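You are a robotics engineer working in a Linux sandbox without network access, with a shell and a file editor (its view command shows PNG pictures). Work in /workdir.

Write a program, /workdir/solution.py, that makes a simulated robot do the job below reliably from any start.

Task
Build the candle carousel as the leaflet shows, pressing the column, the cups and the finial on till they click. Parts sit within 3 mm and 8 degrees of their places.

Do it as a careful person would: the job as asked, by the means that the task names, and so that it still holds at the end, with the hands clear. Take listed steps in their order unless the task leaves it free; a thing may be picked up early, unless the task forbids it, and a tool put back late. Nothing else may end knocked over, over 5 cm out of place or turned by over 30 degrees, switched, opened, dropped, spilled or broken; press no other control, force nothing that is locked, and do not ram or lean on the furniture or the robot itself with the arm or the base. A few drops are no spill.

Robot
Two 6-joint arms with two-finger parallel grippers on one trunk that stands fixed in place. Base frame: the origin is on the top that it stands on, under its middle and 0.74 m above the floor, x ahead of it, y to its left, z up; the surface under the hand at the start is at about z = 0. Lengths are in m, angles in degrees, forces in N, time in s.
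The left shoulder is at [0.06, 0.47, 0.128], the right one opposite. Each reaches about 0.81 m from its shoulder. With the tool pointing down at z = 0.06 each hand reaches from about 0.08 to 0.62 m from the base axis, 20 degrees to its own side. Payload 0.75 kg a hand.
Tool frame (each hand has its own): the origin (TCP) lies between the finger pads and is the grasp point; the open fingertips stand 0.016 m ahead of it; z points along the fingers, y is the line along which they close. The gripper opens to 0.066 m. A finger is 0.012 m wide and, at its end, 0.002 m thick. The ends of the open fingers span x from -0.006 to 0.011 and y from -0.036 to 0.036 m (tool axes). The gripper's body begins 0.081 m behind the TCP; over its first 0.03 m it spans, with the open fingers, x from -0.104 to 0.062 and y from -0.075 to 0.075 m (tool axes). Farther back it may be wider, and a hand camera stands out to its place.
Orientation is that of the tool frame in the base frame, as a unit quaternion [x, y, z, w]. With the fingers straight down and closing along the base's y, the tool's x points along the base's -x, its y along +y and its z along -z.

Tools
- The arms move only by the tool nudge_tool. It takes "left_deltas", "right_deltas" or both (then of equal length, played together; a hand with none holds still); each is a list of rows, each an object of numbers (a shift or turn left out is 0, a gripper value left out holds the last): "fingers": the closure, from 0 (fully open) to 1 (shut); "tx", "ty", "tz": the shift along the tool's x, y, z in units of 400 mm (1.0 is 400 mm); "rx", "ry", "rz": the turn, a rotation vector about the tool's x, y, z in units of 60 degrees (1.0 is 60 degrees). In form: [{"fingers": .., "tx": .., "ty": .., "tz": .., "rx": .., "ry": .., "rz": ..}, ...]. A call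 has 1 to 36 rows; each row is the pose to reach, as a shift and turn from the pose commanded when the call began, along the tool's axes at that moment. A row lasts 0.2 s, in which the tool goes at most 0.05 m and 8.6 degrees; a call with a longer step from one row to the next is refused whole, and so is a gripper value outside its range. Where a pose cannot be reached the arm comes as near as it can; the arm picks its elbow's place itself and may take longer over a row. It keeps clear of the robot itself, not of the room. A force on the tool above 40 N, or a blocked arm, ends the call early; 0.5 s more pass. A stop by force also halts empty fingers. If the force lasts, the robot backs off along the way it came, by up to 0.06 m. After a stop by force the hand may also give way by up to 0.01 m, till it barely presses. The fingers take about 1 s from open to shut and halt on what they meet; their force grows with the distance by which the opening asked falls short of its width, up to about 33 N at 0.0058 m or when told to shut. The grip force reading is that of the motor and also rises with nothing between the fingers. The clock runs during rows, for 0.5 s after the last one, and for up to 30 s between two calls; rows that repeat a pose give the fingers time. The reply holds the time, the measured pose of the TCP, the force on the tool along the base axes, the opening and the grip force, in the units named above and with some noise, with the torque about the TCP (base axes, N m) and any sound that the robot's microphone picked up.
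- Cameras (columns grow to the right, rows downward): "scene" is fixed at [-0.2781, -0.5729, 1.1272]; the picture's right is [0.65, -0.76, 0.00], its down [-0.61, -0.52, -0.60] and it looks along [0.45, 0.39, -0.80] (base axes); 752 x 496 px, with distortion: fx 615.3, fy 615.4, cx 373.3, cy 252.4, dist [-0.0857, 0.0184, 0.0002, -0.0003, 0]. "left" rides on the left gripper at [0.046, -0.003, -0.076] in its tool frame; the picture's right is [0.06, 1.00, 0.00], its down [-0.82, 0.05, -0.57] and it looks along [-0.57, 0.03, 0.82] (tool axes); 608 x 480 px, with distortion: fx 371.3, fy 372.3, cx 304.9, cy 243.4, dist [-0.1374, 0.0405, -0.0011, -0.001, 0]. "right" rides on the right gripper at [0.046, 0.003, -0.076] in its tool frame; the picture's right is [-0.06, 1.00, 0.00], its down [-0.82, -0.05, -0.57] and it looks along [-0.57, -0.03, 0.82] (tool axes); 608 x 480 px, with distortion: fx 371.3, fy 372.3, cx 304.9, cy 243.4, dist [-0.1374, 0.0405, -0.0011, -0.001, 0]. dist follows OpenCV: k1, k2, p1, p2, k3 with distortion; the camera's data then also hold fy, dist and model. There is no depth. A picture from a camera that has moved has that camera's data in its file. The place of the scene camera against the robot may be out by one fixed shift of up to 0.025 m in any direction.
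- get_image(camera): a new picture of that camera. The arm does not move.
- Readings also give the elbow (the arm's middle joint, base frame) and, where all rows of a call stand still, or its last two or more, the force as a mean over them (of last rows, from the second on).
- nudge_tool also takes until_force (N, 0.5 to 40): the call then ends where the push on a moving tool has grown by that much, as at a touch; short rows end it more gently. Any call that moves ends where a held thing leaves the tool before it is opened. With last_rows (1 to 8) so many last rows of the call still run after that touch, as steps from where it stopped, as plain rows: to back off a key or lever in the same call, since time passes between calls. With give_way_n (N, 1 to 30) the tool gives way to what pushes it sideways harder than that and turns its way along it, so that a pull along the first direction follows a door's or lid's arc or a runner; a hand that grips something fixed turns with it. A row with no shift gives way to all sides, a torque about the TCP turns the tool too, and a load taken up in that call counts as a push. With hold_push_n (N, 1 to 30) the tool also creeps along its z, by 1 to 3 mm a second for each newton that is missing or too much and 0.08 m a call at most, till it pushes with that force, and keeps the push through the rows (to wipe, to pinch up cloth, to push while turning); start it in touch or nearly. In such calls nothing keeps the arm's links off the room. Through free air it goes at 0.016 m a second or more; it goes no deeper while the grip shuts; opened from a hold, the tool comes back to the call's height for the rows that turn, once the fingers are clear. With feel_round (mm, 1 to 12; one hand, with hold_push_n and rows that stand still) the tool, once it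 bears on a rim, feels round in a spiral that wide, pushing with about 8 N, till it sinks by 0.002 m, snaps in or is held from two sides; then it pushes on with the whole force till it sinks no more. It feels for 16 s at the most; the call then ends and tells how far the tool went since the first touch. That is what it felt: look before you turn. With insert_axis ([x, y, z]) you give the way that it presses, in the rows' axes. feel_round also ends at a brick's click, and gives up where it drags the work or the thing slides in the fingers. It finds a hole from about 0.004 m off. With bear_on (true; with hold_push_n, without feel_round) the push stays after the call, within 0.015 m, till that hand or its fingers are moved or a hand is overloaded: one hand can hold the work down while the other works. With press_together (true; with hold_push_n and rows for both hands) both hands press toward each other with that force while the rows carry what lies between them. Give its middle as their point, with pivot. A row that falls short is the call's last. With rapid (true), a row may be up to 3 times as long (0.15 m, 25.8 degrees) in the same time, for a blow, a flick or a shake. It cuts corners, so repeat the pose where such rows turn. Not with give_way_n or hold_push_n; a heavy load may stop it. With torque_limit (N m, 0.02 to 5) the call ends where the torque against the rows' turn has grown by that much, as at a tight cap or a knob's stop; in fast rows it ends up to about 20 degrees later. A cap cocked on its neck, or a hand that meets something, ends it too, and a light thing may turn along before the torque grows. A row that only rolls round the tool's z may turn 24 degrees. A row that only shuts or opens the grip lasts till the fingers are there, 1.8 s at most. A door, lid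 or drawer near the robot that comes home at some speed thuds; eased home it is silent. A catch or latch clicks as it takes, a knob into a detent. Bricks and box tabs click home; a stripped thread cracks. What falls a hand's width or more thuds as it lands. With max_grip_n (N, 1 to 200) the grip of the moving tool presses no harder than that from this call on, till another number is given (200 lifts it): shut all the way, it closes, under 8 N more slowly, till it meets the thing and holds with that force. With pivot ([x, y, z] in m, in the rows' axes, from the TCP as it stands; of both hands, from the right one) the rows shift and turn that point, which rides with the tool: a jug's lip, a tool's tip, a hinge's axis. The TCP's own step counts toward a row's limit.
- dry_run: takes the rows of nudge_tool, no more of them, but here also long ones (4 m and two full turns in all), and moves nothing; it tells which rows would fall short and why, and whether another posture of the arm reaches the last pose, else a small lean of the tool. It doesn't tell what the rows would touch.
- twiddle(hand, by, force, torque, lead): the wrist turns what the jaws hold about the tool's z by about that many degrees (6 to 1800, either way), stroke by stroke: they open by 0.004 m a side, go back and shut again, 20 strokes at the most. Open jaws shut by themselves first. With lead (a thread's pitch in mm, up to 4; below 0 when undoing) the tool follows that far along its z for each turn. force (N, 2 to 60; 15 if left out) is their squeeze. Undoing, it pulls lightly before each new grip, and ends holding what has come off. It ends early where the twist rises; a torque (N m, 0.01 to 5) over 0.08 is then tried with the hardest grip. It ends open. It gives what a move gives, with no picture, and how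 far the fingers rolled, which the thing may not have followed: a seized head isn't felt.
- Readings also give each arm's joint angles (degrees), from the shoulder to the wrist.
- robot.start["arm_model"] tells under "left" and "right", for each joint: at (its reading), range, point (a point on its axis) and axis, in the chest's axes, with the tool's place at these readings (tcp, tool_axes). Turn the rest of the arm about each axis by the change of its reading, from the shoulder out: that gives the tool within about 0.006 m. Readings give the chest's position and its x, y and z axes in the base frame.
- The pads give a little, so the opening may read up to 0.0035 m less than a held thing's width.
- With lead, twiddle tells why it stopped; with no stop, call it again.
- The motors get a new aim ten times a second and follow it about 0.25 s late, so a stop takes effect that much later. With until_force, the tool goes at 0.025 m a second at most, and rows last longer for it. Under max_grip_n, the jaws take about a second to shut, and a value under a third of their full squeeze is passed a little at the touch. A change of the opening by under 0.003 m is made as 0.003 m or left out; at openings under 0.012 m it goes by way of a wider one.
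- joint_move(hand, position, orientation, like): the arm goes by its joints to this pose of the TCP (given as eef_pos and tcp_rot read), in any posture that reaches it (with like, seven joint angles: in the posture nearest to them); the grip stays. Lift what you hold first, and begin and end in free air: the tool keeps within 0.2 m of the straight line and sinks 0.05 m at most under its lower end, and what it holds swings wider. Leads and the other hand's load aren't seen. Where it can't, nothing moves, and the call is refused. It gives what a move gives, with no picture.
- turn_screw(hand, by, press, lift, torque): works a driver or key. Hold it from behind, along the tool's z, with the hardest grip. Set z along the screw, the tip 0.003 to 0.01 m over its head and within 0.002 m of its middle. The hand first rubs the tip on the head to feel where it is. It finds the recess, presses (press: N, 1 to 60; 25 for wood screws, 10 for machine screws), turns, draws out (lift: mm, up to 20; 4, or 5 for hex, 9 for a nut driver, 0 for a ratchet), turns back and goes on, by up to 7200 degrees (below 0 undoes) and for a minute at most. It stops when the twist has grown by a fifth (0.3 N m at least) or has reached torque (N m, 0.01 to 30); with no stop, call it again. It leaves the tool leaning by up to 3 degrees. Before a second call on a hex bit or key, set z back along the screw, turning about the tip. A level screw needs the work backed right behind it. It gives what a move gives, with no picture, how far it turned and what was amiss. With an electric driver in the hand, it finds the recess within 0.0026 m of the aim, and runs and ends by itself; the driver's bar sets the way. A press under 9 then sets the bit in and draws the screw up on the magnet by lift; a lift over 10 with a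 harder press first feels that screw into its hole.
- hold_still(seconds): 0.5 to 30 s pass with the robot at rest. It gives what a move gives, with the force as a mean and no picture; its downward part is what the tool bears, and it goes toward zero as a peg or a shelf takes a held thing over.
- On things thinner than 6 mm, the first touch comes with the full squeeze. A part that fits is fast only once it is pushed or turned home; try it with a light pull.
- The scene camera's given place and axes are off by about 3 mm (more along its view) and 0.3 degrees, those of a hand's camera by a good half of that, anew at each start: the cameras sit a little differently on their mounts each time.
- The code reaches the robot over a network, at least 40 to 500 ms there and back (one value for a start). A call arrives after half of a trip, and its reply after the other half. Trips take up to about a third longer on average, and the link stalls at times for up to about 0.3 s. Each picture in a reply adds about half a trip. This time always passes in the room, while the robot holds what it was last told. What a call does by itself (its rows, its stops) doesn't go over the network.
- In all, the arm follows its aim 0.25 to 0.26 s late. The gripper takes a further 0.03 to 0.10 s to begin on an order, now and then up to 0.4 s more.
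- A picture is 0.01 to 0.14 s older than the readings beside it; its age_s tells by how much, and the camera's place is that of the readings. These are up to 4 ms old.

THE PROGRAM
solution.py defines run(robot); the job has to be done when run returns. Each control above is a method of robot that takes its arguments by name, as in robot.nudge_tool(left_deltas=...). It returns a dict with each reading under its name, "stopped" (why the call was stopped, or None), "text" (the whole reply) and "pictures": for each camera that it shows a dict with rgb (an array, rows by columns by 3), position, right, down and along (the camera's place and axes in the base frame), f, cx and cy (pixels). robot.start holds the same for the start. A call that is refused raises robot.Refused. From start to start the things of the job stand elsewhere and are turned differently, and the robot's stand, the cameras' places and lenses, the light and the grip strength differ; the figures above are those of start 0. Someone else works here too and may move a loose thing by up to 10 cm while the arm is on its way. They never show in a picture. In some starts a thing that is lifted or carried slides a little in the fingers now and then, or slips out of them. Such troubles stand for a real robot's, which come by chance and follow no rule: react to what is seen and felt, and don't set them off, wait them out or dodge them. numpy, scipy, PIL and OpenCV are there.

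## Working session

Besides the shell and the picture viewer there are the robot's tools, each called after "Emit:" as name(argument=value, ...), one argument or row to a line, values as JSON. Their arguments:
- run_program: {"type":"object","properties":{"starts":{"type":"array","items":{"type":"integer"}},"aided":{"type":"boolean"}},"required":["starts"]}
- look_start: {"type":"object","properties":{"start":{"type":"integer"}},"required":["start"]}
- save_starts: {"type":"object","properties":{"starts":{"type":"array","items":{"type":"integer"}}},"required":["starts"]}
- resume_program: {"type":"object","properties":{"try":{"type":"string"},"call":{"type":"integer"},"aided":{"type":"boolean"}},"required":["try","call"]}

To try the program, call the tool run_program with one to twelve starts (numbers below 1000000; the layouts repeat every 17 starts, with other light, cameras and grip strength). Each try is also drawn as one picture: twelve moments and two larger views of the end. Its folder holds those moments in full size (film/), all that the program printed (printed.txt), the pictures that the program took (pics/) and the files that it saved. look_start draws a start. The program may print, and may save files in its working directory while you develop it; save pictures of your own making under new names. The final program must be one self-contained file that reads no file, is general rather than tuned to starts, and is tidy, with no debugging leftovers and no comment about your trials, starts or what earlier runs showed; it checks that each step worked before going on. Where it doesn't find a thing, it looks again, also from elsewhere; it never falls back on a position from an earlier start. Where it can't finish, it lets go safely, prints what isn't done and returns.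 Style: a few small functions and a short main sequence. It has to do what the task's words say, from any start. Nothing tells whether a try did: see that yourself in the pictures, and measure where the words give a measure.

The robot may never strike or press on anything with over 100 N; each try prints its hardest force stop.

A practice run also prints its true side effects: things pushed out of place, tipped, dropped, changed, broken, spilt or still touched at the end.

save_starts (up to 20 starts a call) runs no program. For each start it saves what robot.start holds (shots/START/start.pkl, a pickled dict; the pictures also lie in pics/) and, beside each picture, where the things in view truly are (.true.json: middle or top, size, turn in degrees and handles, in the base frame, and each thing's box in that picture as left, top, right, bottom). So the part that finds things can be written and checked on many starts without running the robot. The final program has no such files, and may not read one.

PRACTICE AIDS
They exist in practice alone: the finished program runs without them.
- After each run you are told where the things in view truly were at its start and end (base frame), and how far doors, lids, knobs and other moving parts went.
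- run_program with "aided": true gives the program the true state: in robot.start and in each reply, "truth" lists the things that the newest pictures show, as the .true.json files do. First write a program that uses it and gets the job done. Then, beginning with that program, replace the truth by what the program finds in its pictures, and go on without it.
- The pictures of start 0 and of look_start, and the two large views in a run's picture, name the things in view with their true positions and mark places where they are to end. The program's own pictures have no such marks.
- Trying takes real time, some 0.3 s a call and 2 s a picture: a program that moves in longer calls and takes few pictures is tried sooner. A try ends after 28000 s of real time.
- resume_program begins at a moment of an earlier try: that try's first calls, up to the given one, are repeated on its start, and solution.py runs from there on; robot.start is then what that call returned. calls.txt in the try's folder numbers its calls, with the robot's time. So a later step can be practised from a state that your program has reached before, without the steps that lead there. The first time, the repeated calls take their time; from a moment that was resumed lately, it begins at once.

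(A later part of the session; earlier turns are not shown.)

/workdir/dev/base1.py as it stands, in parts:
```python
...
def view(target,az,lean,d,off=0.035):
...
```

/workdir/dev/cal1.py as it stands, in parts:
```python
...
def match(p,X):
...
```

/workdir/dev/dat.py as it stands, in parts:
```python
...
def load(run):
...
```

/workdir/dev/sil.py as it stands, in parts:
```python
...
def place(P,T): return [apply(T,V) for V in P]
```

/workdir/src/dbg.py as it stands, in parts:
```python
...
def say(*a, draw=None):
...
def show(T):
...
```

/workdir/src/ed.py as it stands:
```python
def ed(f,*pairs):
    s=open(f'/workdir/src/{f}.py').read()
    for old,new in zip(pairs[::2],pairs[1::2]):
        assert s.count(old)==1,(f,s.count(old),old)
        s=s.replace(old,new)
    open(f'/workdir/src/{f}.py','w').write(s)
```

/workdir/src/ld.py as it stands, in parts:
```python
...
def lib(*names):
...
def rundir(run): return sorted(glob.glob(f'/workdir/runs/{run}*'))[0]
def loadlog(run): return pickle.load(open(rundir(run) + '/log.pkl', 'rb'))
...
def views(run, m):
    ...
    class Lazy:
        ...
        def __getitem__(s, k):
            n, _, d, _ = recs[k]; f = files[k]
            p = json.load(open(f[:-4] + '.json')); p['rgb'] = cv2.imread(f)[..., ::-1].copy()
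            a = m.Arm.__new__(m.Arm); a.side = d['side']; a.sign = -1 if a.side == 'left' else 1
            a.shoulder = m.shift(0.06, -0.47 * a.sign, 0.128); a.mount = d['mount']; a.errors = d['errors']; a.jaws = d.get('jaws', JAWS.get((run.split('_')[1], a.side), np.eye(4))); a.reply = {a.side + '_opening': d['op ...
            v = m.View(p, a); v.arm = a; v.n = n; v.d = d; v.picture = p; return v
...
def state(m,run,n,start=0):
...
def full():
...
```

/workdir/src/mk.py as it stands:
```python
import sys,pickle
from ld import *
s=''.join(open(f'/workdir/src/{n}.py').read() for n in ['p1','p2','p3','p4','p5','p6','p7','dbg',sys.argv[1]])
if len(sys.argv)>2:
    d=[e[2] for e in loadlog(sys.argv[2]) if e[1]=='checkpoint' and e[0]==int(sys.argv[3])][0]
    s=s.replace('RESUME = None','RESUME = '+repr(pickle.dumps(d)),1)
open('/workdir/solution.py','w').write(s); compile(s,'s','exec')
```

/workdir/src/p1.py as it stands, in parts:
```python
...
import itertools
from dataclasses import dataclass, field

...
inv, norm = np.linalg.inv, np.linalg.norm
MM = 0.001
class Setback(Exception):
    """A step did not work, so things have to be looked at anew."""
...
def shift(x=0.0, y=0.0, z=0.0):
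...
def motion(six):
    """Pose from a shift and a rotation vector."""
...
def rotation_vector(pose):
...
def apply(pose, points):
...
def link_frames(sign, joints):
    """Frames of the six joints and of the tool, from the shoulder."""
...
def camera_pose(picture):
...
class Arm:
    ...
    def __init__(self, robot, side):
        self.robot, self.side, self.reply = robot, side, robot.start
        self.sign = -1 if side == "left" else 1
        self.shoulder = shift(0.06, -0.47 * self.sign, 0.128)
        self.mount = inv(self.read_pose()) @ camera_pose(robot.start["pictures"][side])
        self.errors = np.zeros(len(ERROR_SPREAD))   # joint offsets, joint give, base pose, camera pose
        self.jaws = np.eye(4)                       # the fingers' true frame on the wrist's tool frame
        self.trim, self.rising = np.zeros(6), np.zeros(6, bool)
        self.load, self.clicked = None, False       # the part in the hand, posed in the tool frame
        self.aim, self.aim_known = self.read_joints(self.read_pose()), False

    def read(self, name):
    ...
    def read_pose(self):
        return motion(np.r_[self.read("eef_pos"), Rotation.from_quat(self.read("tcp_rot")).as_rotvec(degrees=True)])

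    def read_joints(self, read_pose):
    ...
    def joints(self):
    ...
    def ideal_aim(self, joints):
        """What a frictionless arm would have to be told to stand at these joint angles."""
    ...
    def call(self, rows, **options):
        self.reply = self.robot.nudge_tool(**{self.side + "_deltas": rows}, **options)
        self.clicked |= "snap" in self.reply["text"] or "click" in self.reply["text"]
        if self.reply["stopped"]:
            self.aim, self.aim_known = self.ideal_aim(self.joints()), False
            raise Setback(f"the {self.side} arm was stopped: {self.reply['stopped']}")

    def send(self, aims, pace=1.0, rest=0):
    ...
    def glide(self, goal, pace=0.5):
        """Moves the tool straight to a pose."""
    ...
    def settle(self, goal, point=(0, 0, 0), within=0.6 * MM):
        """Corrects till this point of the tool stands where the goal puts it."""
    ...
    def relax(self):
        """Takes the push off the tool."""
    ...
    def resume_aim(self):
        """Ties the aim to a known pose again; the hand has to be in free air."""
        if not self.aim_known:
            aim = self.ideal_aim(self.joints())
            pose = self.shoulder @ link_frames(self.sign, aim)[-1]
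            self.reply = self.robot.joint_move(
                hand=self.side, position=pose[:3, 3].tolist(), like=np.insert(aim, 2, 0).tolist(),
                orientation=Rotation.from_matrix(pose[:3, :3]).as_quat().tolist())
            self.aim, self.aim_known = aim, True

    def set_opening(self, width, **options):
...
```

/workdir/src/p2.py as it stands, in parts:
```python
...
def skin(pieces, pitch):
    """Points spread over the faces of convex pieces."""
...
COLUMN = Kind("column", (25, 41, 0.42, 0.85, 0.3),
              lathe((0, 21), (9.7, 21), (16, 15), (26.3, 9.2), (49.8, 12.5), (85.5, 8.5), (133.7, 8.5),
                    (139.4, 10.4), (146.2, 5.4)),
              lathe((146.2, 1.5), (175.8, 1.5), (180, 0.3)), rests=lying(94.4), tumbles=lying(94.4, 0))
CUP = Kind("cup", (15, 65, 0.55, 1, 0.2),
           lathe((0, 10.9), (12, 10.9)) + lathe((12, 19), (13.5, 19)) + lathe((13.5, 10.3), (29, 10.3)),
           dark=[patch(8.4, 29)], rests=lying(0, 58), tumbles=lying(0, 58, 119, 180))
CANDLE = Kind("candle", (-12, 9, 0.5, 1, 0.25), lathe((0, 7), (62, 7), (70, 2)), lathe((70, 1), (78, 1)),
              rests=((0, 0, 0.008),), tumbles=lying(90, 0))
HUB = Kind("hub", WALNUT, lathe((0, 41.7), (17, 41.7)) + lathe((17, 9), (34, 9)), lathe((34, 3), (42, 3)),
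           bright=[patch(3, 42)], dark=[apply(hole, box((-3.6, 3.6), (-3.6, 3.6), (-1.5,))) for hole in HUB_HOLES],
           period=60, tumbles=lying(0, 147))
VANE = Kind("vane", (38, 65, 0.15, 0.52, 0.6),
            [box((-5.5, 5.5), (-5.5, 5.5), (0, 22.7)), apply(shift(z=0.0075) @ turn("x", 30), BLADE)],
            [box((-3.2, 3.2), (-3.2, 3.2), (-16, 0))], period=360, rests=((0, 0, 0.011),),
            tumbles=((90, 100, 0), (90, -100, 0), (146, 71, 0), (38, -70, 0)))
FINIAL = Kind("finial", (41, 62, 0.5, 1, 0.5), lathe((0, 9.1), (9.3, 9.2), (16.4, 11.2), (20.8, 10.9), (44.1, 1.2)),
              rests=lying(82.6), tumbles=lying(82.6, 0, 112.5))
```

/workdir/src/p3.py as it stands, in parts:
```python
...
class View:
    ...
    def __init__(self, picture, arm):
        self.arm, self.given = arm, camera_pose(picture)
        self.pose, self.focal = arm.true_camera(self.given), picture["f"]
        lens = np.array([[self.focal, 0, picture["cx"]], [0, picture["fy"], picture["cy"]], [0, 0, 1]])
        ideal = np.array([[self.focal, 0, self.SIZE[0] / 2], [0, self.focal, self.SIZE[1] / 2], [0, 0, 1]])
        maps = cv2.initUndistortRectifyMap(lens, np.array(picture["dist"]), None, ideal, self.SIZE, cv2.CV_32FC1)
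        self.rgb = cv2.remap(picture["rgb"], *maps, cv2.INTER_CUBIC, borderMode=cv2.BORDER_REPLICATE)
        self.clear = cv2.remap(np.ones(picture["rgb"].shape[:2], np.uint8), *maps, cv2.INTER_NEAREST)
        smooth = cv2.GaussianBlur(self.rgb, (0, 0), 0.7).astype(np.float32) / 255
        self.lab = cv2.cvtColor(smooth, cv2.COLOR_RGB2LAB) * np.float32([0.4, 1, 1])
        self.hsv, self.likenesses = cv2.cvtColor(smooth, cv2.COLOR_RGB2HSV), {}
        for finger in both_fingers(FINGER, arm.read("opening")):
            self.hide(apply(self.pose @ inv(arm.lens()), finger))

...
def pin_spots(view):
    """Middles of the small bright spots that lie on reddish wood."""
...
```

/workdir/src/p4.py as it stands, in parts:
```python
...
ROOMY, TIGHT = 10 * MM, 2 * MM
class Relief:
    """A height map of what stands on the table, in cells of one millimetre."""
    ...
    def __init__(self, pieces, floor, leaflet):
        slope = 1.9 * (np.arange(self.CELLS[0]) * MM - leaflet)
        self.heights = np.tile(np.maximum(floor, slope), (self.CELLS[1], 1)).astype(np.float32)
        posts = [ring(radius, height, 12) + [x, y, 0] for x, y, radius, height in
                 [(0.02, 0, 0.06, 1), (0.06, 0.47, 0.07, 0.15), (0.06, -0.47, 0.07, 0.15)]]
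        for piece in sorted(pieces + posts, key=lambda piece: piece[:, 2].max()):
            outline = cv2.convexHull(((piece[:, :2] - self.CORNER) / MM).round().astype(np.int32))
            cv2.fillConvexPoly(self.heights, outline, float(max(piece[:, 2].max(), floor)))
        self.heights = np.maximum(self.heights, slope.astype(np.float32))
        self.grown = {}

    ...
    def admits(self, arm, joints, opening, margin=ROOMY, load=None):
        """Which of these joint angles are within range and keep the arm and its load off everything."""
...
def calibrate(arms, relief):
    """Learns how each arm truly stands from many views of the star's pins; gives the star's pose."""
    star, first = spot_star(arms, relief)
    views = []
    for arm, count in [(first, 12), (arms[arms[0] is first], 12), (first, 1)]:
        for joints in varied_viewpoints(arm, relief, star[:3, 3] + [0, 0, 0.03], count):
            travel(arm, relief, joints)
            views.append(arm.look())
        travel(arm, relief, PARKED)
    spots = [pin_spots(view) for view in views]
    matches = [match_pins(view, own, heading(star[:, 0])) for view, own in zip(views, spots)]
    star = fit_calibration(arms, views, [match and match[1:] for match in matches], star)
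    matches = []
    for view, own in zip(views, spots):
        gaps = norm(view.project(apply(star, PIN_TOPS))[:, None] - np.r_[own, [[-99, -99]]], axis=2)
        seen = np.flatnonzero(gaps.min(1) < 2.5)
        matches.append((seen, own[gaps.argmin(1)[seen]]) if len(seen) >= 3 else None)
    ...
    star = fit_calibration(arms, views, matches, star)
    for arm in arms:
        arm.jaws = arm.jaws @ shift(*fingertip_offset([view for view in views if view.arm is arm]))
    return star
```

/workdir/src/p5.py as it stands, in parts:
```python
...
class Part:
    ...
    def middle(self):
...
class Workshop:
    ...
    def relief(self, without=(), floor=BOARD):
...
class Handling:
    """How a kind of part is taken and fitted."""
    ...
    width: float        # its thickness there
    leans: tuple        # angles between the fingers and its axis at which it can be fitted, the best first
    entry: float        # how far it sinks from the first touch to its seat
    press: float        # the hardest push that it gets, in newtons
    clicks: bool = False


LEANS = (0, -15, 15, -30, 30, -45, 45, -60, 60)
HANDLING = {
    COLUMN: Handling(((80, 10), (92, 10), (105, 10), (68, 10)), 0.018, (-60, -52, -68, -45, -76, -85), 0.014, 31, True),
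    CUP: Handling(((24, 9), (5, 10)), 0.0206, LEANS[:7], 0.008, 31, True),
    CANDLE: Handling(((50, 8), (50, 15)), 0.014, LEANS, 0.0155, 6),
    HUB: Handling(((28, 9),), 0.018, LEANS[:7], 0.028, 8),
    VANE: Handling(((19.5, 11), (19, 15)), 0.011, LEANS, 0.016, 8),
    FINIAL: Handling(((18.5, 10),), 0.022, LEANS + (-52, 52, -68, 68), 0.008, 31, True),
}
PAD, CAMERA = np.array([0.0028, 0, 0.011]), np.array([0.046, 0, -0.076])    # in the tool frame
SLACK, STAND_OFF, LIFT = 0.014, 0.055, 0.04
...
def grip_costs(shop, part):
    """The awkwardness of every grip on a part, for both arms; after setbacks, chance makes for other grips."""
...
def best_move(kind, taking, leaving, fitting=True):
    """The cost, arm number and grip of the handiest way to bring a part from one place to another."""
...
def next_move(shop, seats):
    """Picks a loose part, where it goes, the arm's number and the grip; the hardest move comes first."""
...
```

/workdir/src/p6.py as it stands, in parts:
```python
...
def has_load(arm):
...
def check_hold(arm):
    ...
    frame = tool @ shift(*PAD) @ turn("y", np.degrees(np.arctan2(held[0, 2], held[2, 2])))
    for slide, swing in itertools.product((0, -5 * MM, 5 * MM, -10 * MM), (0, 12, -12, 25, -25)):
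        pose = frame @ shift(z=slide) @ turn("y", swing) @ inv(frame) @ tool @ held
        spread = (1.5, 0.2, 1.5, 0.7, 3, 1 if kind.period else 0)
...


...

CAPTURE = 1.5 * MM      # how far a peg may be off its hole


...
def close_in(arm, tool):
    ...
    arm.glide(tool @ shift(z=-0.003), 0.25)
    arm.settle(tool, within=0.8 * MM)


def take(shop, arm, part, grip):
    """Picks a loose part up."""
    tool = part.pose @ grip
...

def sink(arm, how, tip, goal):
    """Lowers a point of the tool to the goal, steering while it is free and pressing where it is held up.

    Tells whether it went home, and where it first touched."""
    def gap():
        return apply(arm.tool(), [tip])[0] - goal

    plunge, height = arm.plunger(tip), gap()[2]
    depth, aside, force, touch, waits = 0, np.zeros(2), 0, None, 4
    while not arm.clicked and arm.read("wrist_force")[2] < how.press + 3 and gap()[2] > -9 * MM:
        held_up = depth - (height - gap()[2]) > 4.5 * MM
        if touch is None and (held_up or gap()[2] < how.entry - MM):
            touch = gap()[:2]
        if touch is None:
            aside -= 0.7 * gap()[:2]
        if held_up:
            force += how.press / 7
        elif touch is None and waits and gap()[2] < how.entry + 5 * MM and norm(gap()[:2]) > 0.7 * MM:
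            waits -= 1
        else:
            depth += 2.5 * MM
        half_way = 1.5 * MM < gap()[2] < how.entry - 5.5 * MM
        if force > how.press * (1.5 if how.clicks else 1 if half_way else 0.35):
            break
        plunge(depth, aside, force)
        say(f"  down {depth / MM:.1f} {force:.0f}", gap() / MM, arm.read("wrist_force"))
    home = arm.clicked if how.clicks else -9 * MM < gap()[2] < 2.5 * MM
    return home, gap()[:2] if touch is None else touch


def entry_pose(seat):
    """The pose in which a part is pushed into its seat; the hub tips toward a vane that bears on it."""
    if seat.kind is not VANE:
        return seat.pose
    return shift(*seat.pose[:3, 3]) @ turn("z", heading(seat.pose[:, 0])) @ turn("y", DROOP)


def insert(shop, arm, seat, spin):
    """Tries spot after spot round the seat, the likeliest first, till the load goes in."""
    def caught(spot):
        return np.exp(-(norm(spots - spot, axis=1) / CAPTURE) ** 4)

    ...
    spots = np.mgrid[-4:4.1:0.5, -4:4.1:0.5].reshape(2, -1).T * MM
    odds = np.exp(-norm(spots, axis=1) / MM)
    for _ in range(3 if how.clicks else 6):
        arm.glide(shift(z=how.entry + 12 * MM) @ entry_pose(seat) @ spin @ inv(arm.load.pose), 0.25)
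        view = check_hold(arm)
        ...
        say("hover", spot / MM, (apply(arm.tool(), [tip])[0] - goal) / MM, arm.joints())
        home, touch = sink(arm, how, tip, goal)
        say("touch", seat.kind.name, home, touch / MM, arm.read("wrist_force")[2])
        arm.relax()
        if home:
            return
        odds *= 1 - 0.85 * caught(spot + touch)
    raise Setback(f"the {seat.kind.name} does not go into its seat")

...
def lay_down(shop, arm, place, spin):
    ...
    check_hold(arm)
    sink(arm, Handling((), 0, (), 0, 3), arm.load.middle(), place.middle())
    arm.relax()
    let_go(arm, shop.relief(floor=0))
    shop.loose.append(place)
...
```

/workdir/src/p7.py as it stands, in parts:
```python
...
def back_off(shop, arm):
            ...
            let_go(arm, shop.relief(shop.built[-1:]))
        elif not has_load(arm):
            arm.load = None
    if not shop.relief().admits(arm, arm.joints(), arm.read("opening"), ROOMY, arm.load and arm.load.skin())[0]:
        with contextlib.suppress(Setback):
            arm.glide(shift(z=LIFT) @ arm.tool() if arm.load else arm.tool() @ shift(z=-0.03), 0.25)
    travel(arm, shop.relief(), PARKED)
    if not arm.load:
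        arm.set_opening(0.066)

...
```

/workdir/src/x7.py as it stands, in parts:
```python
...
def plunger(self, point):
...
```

```bash
cd /workdir; grep -h -o "'[^']*\(reach\|meet\|short\)[^']*'" runs/020_*/say.txt | sed -E 's/[0-9]+(\.[0-9]+)?/N/g' | sort | uniq -c | sort -rn | cut -c1-330 | head; grep -c "out of reach" runs/020_*/say.txt; ./sy 020_start351 195 260 "down" | cut -c1-170 | head -40
```

```text
     11 'right hand out of reach, approached as far as the arm can: row N (row N: joint N at its end (N is at the shoulder); short by N m and N degrees)'
      6 'right hand out of reach, approached as far as the arm can: row N (row N: the arm is stretched; short by N m and N degrees)'
runs/020_start340/say.txt:0
runs/020_start345/say.txt:0
runs/020_start348/say.txt:0
runs/020_start351/say.txt:21
runs/020_start354/say.txt:0
runs/020_start355/say.txt:0
196 grasp err [-0.5 1.4 -23] [0.5, -0.8, -0.2] [77 -24 155 -30 59 -93]
198 SETBACK the cup is not in the hand
207 ['right hand out of reach, approached as far as the arm can: row 1 (row 1: the arm is stretched; short by 0.004 m and 6.0 degrees)']
208 ['right hand out of reach, approached as far as the arm can: row 1 (row 1: the arm is stretched; short by 0.009 m and 3.0 degrees)']
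212 host star base 0.92 0.96 [0.4 1 1] [329 6.3 12] t0.1@-89 y-0.3 1
212 examine cup 0.26 0.96 [5.3 6.2 -0.5] 0.5
212 examine cup 0.21 0.98 [0.6 5.1 -0] 1.1
212 examine cup 0.18 0.98 [-6.6 3.4 -1.2] 1.0
212 examine cup 0.19 0.98 [-3.8 3.6 -0.9] 1.8
212 examine cup 0.23 0.91 [-0.3 -6.3 0.9] 0.7
216 ['right hand out of reach, approached as far as the arm can: row 1 (row 1: joint 6 at its end (1 is at the shoulder); short by 0.007 m and 2.0 degrees
219 search [0.2 -0.4 0] 0 ['cup'] []
220 ['right hand out of reach, approached as far as the arm can: row 11 (row 11: joint 6 at its end (1 is at the shoulder); short by 0.007 m and 4.0 degre
221 ['right hand out of reach, approached as far as the arm can: row 1 (row 1: joint 6 at its end (1 is at the shoulder); short by 0.014 m and 6.0 degrees
222 search [0.2 -0.4 0] 3 [] ['[214 -351 19] t67@179 y179']
222 MOVE cup right from [214 -351 19] t67@179 y179 to [413 5.8 34] t0.1@-89 y-0.3 True lean 45
223 ['right hand out of reach, approached as far as the arm can: row 1 (row 1: joint 6 at its end (1 is at the shoulder); short by 0.016 m and 6.0 degrees
224 ['right hand out of reach, approached as far as the arm can: row 1 (row 1: joint 6 at its end (1 is at the shoulder); short by 0.014 m and 5.0 degrees
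225 refit cup 0.65 0.86 [-0.3 0 -0.3] [214 -351 18] t67@180 y179
226 SETBACK the right arm does not reach that far
227 ['right hand out of reach, approached as far as the arm can: row 1 (row 1: joint 6 at its end (1 is at the shoulder); short by 0.024 m and 4.0 degrees
232 ['right hand out of reach, approached as far as the arm can: row 6 (row 6: the arm is stretched; short by 0.019 m and 4.0 degrees)']
236 ['right hand out of reach, approached as far as the arm can: row 2 (row 2: the arm is stretched; short by 0.029 m and 3.0 degrees)']
237 ['right hand out of reach, approached as far as the arm can: row 1 (row 1: the arm is stretched; short by 0.01 m and 3.0 degrees)']
238 ['right hand out of reach, approached as far as the arm can: row 1 (row 1: the arm is stretched; short by 0.014 m and 5.0 degrees)']
240 host star base 0.90 0.91 [-0.7 -0 0.6] [328 6.2 13] t0.1@-36 y-0.4 1
240 examine cup 0.26 0.98 [4.3 5.5 -0.9] 0.5
240 examine cup 0.21 0.98 [0.8 5 -0.3] 1.2
240 examine cup 0.18 0.98 [-5.7 2 0.1] 1.3
240 examine cup 0.31 0.58 [-5.9 3.3 -0.8] 0.8
240 examine cup 0.34 0.65 [2 -7.5 0.3] 0.6
240 MOVE cup right from [214 -351 18] t67@180 y179 to [412 5.7 35] t0.1@-36 y-0.4 True lean 45
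242 ['right hand out of reach, approached as far as the arm can: row 11 (row 11: joint 6 at its end (1 is at the shoulder); short by 0.016 m and 6.0 degre
243 ['right hand out of reach, approached as far as the arm can: row 1 (row 1: joint 6 at its end (1 is at the shoulder); short by 0.014 m and 5.0 degrees
244 ['right hand out of reach, approached as far as the arm can: row 4 (row 4: joint 6 at its end (1 is at the shoulder); short by 0.025 m and 2.0 degrees
246 refit cup 1.00 0.31 [0 -0.5 0.2] [214 -352 18] t67@179 y179
247 SETBACK the right arm does not reach that far
248 ['right hand out of reach, approached as far as the arm can: row 1 (row 1: joint 6 at its end (1 is at the shoulder); short by 0.028 m and 6.0 degrees
255 ['right hand out of reach, approached as far as the arm can: row 6 (row 6: joint 6 at its end (1 is at the shoulder); short by 0.007 m and 4.0 degrees
256 SETBACK the right arm has no free way
```

```bash
cd /workdir/src; cat > t31.py <<'EOF'
from ld import *
import re
m=lib('p1','p2','p3')
for run in ['020_start%d'%s for s in (340,345,348,351,354,355)]:
    L=loadlog(run); bad={int(re.match(r'\[(\d+)',l)[1]):l for l in open(rundir(run)+'/say.txt') if 'out of reach' in l}
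    worst=[]
    for e in L:
        if e[1]=='sent':
            d=e[2]; s=-1 if d['side']=='left' else 1; F=m.link_frames(s,d['aim']); T=F[-1]
            hand=m.apply(T,np.r_[m.HAND_SKIN,m.FINGER_SKIN]); r=np.hypot(hand[:,0],hand[:,1]); low=hand[:,2]<0.03
            up=m.apply(m.inv(F[1]),hand); du=np.hypot(up[:,0],up[:,1])[(up[:,2]>0)&(up[:,2]<0.3)]
            row=(round(r[low].min()*1000) if low.any() else 999, round(du.min()*1000) if len(du) else 999, e[0], d['side'][0], d['aim'].round().tolist(), (d['q']-d['aim']).round().tolist())
            if e[0] in bad: print(run[-3:],'BAD',*row)
            else: worst.append(row)
    print(run[-3:],'ok',*min(worst)); print(run[-3:],'ok',*min(worst,key=lambda r:r[1])); print(run[-3:],'ok',*max(worst,key=lambda r:r[4][2]))
EOF
OMP_NUM_THREADS=1 python t31.py | head -50
```

```text
340 ok 119 127 277 r [58.0, -12.0, 146.0, -13.0, 59.0, 142.0] [1.0, -0.0, -0.0, 0.0, -2.0, 1.0]
340 ok 119 127 277 r [58.0, -12.0, 146.0, -13.0, 59.0, 142.0] [1.0, -0.0, -0.0, 0.0, -2.0, 1.0]
340 ok 197 165 49 r [80.0, -27.0, 147.0, -102.0, 33.0, -63.0] [0.0, 1.0, 0.0, 0.0, 0.0, -0.0]
345 ok 151 170 304 r [81.0, -2.0, 139.0, -28.0, 63.0, 148.0] [-1.0, -1.0, 0.0, 4.0, 2.0, -3.0]
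345 ok 155 161 307 r [81.0, -9.0, 135.0, -26.0, 71.0, 144.0] [-1.0, -0.0, 1.0, 4.0, 1.0, -3.0]
345 ok 231 191 51 r [84.0, -19.0, 141.0, -101.0, 36.0, -61.0] [-0.0, 1.0, 0.0, 0.0, -0.0, -0.0]
348 ok 114 117 318 r [41.0, -9.0, 142.0, 10.0, 61.0, -156.0] [-0.0, -1.0, -0.0, -2.0, -0.0, 2.0]
348 ok 114 117 318 r [41.0, -9.0, 142.0, 10.0, 61.0, -156.0] [-0.0, -1.0, -0.0, -2.0, -0.0, 2.0]
348 ok 114 117 318 r [41.0, -9.0, 142.0, 10.0, 61.0, -156.0] [-0.0, -1.0, -0.0, -2.0, -0.0, 2.0]
351 BAD 83 121 178 r [78.0, -25.0, 156.0, -31.0, 58.0, -89.0] [1.0, -0.0, -1.0, 1.0, 2.0, -4.0]
351 BAD 87 119 180 r [76.0, -24.0, 157.0, -31.0, 56.0, -91.0] [3.0, -1.0, -1.0, 1.0, 4.0, -2.0]
351 BAD 86 116 181 r [75.0, -24.0, 157.0, -31.0, 56.0, -91.0] [3.0, -1.0, -2.0, 1.0, 4.0, -2.0]
351 BAD 82 114 188 r [73.0, -21.0, 159.0, -34.0, 51.0, -90.0] [5.0, -4.0, -3.0, 3.0, 9.0, -4.0]
351 BAD 999 178 221 r [53.0, -37.0, 122.0, -15.0, 97.0, -79.0] [19.0, 40.0, -46.0, -21.0, -20.0, -98.0]
351 BAD 91 102 224 r [81.0, -28.0, 150.0, -26.0, 68.0, -91.0] [-8.0, 31.0, -73.0, -10.0, 8.0, -86.0]
351 BAD 999 200 238 r [-1.0, -45.0, 120.0, -0.0, 89.0, 4.0] [66.0, 76.0, -104.0, -36.0, -10.0, -145.0]
351 BAD 999 999 255 r [62.0, 22.0, 43.0, -7.0, 90.0, -161.0] [23.0, -5.0, 28.0, -15.0, -4.0, -16.0]
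351 ok 82 113 189 r [72.0, -20.0, 159.0, -35.0, 50.0, -89.0] [6.0, -5.0, -3.0, 4.0, 9.0, -4.0]
351 ok 90 101 174 r [83.0, -27.0, 150.0, -27.0, 69.0, -89.0] [-1.0, -0.0, 0.0, -0.0, 0.0, -3.0]
351 ok 82 113 189 r [72.0, -20.0, 159.0, -35.0, 50.0, -89.0] [6.0, -5.0, -3.0, 4.0, 9.0, -4.0]
354 ok 107 109 323 r [39.0, -10.0, 143.0, 4.0, 58.0, -154.0] [-1.0, -0.0, 0.0, 2.0, 1.0, -1.0]
354 ok 107 109 323 r [39.0, -10.0, 143.0, 4.0, 58.0, -154.0] [-1.0, -0.0, 0.0, 2.0, 1.0, -1.0]
354 ok 107 109 323 r [39.0, -10.0, 143.0, 4.0, 58.0, -154.0] [-1.0, -0.0, 0.0, 2.0, 1.0, -1.0]
355 ok 174 180 707 l [20.0, -11.0, 132.0, 1.0, 62.0, -95.0] [1.0, -0.0, 0.0, 0.0, -2.0, 4.0]
355 ok 174 180 707 l [20.0, -11.0, 132.0, 1.0, 62.0, -95.0] [1.0, -0.0, 0.0, 0.0, -2.0, 4.0]
355 ok 203 186 1372 r [76.0, -9.0, 144.0, -69.0, 43.0, 116.0] [-2.0, -1.0, 1.0, 4.0, 2.0, -2.0]
```

```bash
cd /workdir/src; cat > e1.py <<'EOF'
from ed import ed
ed('p1',
'''        self.shoulder = shift(0.06, -0.47 * self.sign, 0.128)
''','''        self.shoulder = shift(0.06, -0.47 * self.sign, 0.128)
        self.zero = np.zeros(3)                     # how far the position readings are off the camera's given places
''',
'''        return motion(np.r_[self.read("eef_pos"), Rotation.from_quat(self.read("tcp_rot")).as_rotvec(degrees=True)])
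''','''        rotation = Rotation.from_quat(self.read("tcp_rot")).as_rotvec(degrees=True)
        return motion(np.r_[self.read("eef_pos") - self.zero, rotation])

    def align(self, views):
        """Tells the camera's mount from the readings' fixed shift, by views with the hand turned many ways."""
        reads, cameras = np.array([view.read for view in views]), np.array([view.given for view in views])
        terms = np.c_[reads[:, :3, :3].reshape(-1, 3), np.tile(np.eye(3), (len(views), 1))]
        shifts = np.linalg.lstsq(terms, (cameras - reads)[:, :3, 3].ravel(), rcond=None)[0]
        self.mount = motion(np.r_[shifts[:3], rotation_vector(inv(reads) @ cameras).mean(0)])
        self.zero, self.aim_known = self.zero - shifts[3:], False
''',
'''        if self.reply["stopped"]:
            self.aim, self.aim_known = self.ideal_aim(self.joints()), False
            raise Setback(f"the {self.side} arm was stopped: {self.reply['stopped']}")
''','''        if self.reply["stopped"] or "out of reach" in self.reply["text"]:
            self.aim, self.aim_known = self.ideal_aim(self.joints()), False
            raise Setback(f"the {self.side} arm fell short: {self.reply['stopped'] or 'out of reach'}")
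''',
'''hand=self.side, position=pose[:3, 3].tolist(), like''','''hand=self.side, position=(pose[:3, 3] + self.zero).tolist(), like''')
ed('p3','''        self.arm, self.given = arm, camera_pose(picture)
''','''        self.arm, self.given, self.read = arm, camera_pose(picture), arm.read_pose()
''')
ed('p4','''[(0.02, 0, 0.06, 1), (0.06, 0.47, 0.07, 0.15), (0.06, -0.47, 0.07, 0.15)]''','''[(0.02, 0, 0.06, 1), (0.06, 0.47, 0.1, 0.17), (0.06, -0.47, 0.1, 0.17)]''',
'''    spots = [pin_spots(view) for view in views]
''','''    for arm in arms:
        arm.align([view for view in views if view.arm is arm])
    spots = [pin_spots(view) for view in views]
''')
ed('p5',
'''    entry: float        # how far it sinks from the first touch to its seat
    press: float        # the hardest push that it gets, in newtons
''','''    entry: float        # how far above its seat it first touches
    inside: float       # and below which it has surely found its hole
    pushes: tuple       # newtons that are added to the touch: outside the hole and in it
''',
'''    COLUMN: Handling(((80, 10), (92, 10), (105, 10), (68, 10)), 0.018, (-60, -52, -68, -45, -76, -85), 0.014, 31, True),
    CUP: Handling(((24, 9), (5, 10)), 0.0206, LEANS[:7], 0.008, 31, True),
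    CANDLE: Handling(((50, 8), (50, 15)), 0.014, LEANS, 0.0155, 6),
    HUB: Handling(((28, 9),), 0.018, LEANS[:7], 0.028, 8),
    VANE: Handling(((19.5, 11), (19, 15)), 0.011, LEANS, 0.016, 8),
    FINIAL: Handling(((18.5, 10),), 0.022, LEANS + (-52, 52, -68, 68), 0.008, 31, True),
''','''    COLUMN: Handling(((80, 7), (88, 7), (80, 10), (92, 10), (68, 10), (105, 10)), 0.018,
                     (-60, -52, -68, -45, -76, -85), 0.014, 0.01, (5, 45), True),
    CUP: Handling(((24, 9), (5, 10)), 0.0206, LEANS[:7], 0.008, 0.0062, (10, 45), True),
    CANDLE: Handling(((50, 8), (50, 15)), 0.014, LEANS, 0.0155, 0.01, (2.5, 5)),
    HUB: Handling(((28, 9),), 0.018, LEANS[:7], 0.028, 0.02, (2.5, 7.5)),
    VANE: Handling(((19.5, 11), (19, 15)), 0.011, LEANS, 0.016, 0.0105, (2.5, 7.5)),
    FINIAL: Handling(((18.5, 10),), 0.022, LEANS + (-52, 52, -68, 68), 0.008, 0.003, (2.5, 2.5), True),
''')
s=open('p6.py').read()
a=s.index('def sink('); b=s.index('def entry_pose(')
s=s[:a]+'''def sink(arm, how, tip, goal):
    """Lowers a point of the tool to the goal, steering while it is free and pressing where it is held up.

    Gives how far above the goal it ends, and where it first touched."""
    def gap():
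        return apply(arm.tool(), [tip])[0] - goal

    plunge, height = arm.plunger(tip), gap()[2]
    depth, aside, force, touch, waits = 0, np.zeros(2), 0, None, 4
    while not arm.clicked and arm.read("wrist_force")[2] < HARDEST_PUSH and gap()[2] > -OVERSHOOT:
        held_up = depth - (height - gap()[2]) > 4.5 * MM
        if touch is None and (held_up or gap()[2] < how.entry - MM):
            touch = gap()[:2]
        if touch is None:
            aside -= 0.7 * gap()[:2]
        if held_up:
            force += 2.5
        elif touch is None and waits and gap()[2] < how.entry + 5 * MM and norm(gap()[:2]) > 0.7 * MM:
            waits -= 1
        else:
            depth += 2.5 * MM
        under_way = gap()[2] < how.inside and (how.clicks or gap()[2] > 1.5 * MM)
        if force > how.pushes[bool(under_way)]:
            break
        plunge(depth, aside, force)
        say(f"  down {depth / MM:.1f} {force:.0f}", gap() / MM, arm.read("wrist_force"))
    end = gap()
    say("end", end / MM, arm.read("wrist_force")[2], arm.clicked)
    arm.relax()
    return end[2], end[:2] if touch is None else touch


def press_finial(arm):
    """Shifts the grip up onto the finial's cone, where it cannot slide, and presses till it clicks."""
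    tool = shift(z=18 * MM) @ arm.tool()
    arm.set_opening(HANDLING[FINIAL].width + SLACK / 2)
    arm.glide(tool, 0.25)
    arm.settle(tool, PAD)
    arm.set_opening(0)
    say("regrip", (arm.tool() - tool)[:3, 3] / MM, arm.read("opening"))
    sink(arm, replace(HANDLING[FINIAL], pushes=(45, 45)), PAD, apply(arm.tool(), [PAD])[0] - [0, 0, 3 * MM])


'''+s[b:]
open('p6.py','w').write(s)
ed('p1','from dataclasses import dataclass, field','from dataclasses import dataclass, field, replace')
ed('p6',
'''CAPTURE = 1.5 * MM      # how far a peg may be off its hole
''','''CAPTURE = 1.6 * MM      # how far a peg may be off its hole
OVERSHOOT = 7 * MM      # how far the hand may pass its goal before the part is taken to have slid in it
HARDEST_PUSH = 32       # newtons
''',
'''    for slide, swing in itertools.product((0, -5 * MM, 5 * MM, -10 * MM), (0, 12, -12, 25, -25)):
        pose = frame @ shift(z=slide) @''','''    for slide, swing in itertools.product((0, -5, 5, -10, 10, 16, -16, 22), (0, 12, -12, 25, -25)):
        pose = frame @ shift(z=slide * MM) @''',
'''    arm.settle(tool, within=0.8 * MM)

''','''    arm.settle(tool, within=0.8 * MM)
    if norm((arm.tool() - tool)[:3, 3]) > 4 * MM:
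        raise Setback(f"the {arm.side} hand does not get to its place")

''',
'''    odds = np.exp(-norm(spots, axis=1) / MM)
    for _ in range(3 if how.clicks else 6):
''','''    odds = np.exp(-norm(spots, axis=1) / (1.5 * MM))
    for _ in range(7):
''',
'''        home, touch = sink(arm, how, tip, goal)
        say("touch", seat.kind.name, home, touch / MM, arm.read("wrist_force")[2])
        arm.relax()
        if home:
            return
        odds *= 1 - 0.85 * caught(spot + touch)
''','''        height, touch = sink(arm, how, tip, goal)
        entered = -OVERSHOOT < height < how.inside
        say("touch", seat.kind.name, arm.clicked or entered and (not how.clicks or seat.kind is FINIAL), touch / MM)
        if entered and seat.kind is FINIAL and not arm.clicked:
            return press_finial(arm)
        if arm.clicked if how.clicks else entered:
            return
        if not entered:
            odds *= 1 - 0.93 * caught(spot + touch)
''',
'''    sink(arm, Handling((), 0, (), 0, 3), arm.load.middle(), place.middle())
    arm.relax()
''','''    sink(arm, Handling((), 0, (), 0, 0, (0, 0)), arm.load.middle(), place.middle())
''')
ed('p7',
'''        elif not has_load(arm):
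            arm.load = None
    if not shop.relief().admits(arm, arm.joints(), arm.read("opening"), ROOMY, arm.load and arm.load.skin())[0]:
        with contextlib.suppress(Setback):
            arm.glide(shift(z=LIFT) @ arm.tool() if arm.load else arm.tool() @ shift(z=-0.03), 0.25)
''','''        elif not has_load(arm):
            arm.set_opening(HANDLING[arm.load.kind].width + SLACK / 2)
            arm.load = None
    for up, back in [(LIFT, 0), (LIFT, 0.02)] if arm.load else [(0, 0.03), (LIFT, 0)]:
        if not shop.relief().admits(arm, arm.joints(), arm.read("opening"), ROOMY, arm.load and arm.load.skin())[0]:
            with contextlib.suppress(Setback):
                arm.glide(shift(z=up) @ arm.tool() @ shift(z=-back), 0.25)
''')
ed('ld',"a.reply = {a.side + '_opening': d['opening']}","a.reply = {a.side + '_opening': d['opening'], a.side + '_eef_pos': [0, 0, 0], a.side + '_tcp_rot': [0, 0, 0, 1]}; a.zero = np.zeros(3)")
EOF
python e1.py && python mk.py x3 && OMP_NUM_THREADS=1 python - <<'EOF'
from ld import *
m=full()
shop=state(m,'020_start351',int([e[0] for e in loadlog('020_start351') if e[1]=='checkpoint'][1]))
print([p.kind.name for p in shop.built])
for p in shop.loose:
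    if p.kind is m.CUP: print(m.show(p.pose),[round(m.best_move(m.CUP,m.grip_costs(shop,p),m.grip_costs(shop,s))[0],1) for s in shop.steps[1]])
print([ (a.side,m.Relief([],0.11,.5).admits(a,m.PARKED,0.066,0.02)) for a in shop.arms])
EOF
```

```text
['star base', 'column']
[ 323.4 -217.1   12.9] t0.7@-128 y-128.1 [np.float64(0.4), np.float64(2.1), np.float64(0.2), np.float64(0.0), np.float64(0.0)]
[ 330.6 -357.5   12.4] t1.7@-97 y-96.6 [np.float64(0.4), np.float64(2.0), np.float64(0.2), np.float64(0.0), np.float64(0.0)]
[ 295.  -143.    12.9] t0.7@-167 y-166.6 [np.float64(0.4), np.float64(0.5), np.float64(0.2), np.float64(0.0), np.float64(0.0)]
[ 194.4 -120.5    0.9] t0.6@171 y171.5 [np.float64(0.4), np.float64(0.2), np.float64(0.2), np.float64(0.0), np.float64(0.0)]
[ 214.  -352.9   17.6] t68.5@179 y178.9 [np.float64(inf), np.float64(inf), np.float64(inf), np.float64(inf), np.float64(inf)]
[('left', array([ True])), ('right', array([ True]))]
```

```bash
cd /workdir/src; cat t8.py; OMP_NUM_THREADS=1 python - <<'EOF'
from ld import *
m=full()
shop=state(m,'020_start351',int([e[0] for e in loadlog('020_start351') if e[1]=='checkpoint'][1]))
p=[p for p in shop.loose if p.kind is m.CUP][-1]
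c=m.grip_costs(shop,p); print(np.isfinite(c).sum((1,2,3)),c.min())
r=m.next_move(shop,shop.steps[1]); print(m.show(r[0].pose),m.show(r[1].pose),r[1].host,r[2])
EOF
```

```text
from ld import *
import time,os
os.chdir('/tmp')
m=lib('p1','p2','p3','p4','p5','p6','p7','dbg'); m.say=lambda *a,**k:None; m.checkpoint=lambda s:None; m.inspect=lambda s:None
F={**pickle.load(open('/tmp/found0.pkl','rb')),**pickle.load(open('/tmp/found1.pkl','rb'))}
class R: start=pickle.load(open('/workdir/shots/0/start.pkl','rb'))
def move(shop,part,place,a,g):
    global line,t
    c=m.best_move(part.kind,m.grip_costs(shop,part),m.grip_costs(shop,place),bool(place.host))[0]
    shop.loose.remove(part); line+=f" {part.kind.name[:3]}{'LR'[a]}{np.degrees(np.arctan2(-g[2,0],-g[2,2])):.0f}({c:.1f})"
    if place in sum(shop.steps,[]): shop.built.append(place)
    else: shop.loose.append(m.Part(part.kind,place.pose)); line+=f'*{(place.middle()[:2]*1000).round()}t{m.tilt(place.pose):.0f}'
    if time.time()-t>4: line+=f'<{time.time()-t:.0f}s>'
    t=time.time()
def turn_fan(shop,hub,angle):
    global line
    hub.offset=hub.offset@m.turn('z',np.clip(angle,-60,60)); line+=f' TURN{angle}'
m.move=move; m.turn_fan=turn_fan
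for r in [RUNS[int(a)] for a in sys.argv[1:]]:
    shop=m.Workshop(R); s=F[r,'star base'][0]; shop.star.pose=m.shift(*s[:2,3],.012); shop.built=[shop.star]; shop.kit=s[:2,3]
    shop.loose=[m.loose_part(k,p) for k in m.STOCK for p in F[r,k.name]]; shop.racks=m.racks_under(shop.loose); line=r; t=time.time()
    if shop.missing(m.COLUMN): shop.built+=shop.steps[0]
    try: m.build(shop)
    except m.Setback as e: line+=' !'+str(e)
    print(line)
[0 5] 0.04634247513111374
[ 214.  -352.9   17.6] t68.5@179 y178.9 [ 274.1 -263.7   21.8] t58.0@-66 y-65.7 None 1
```

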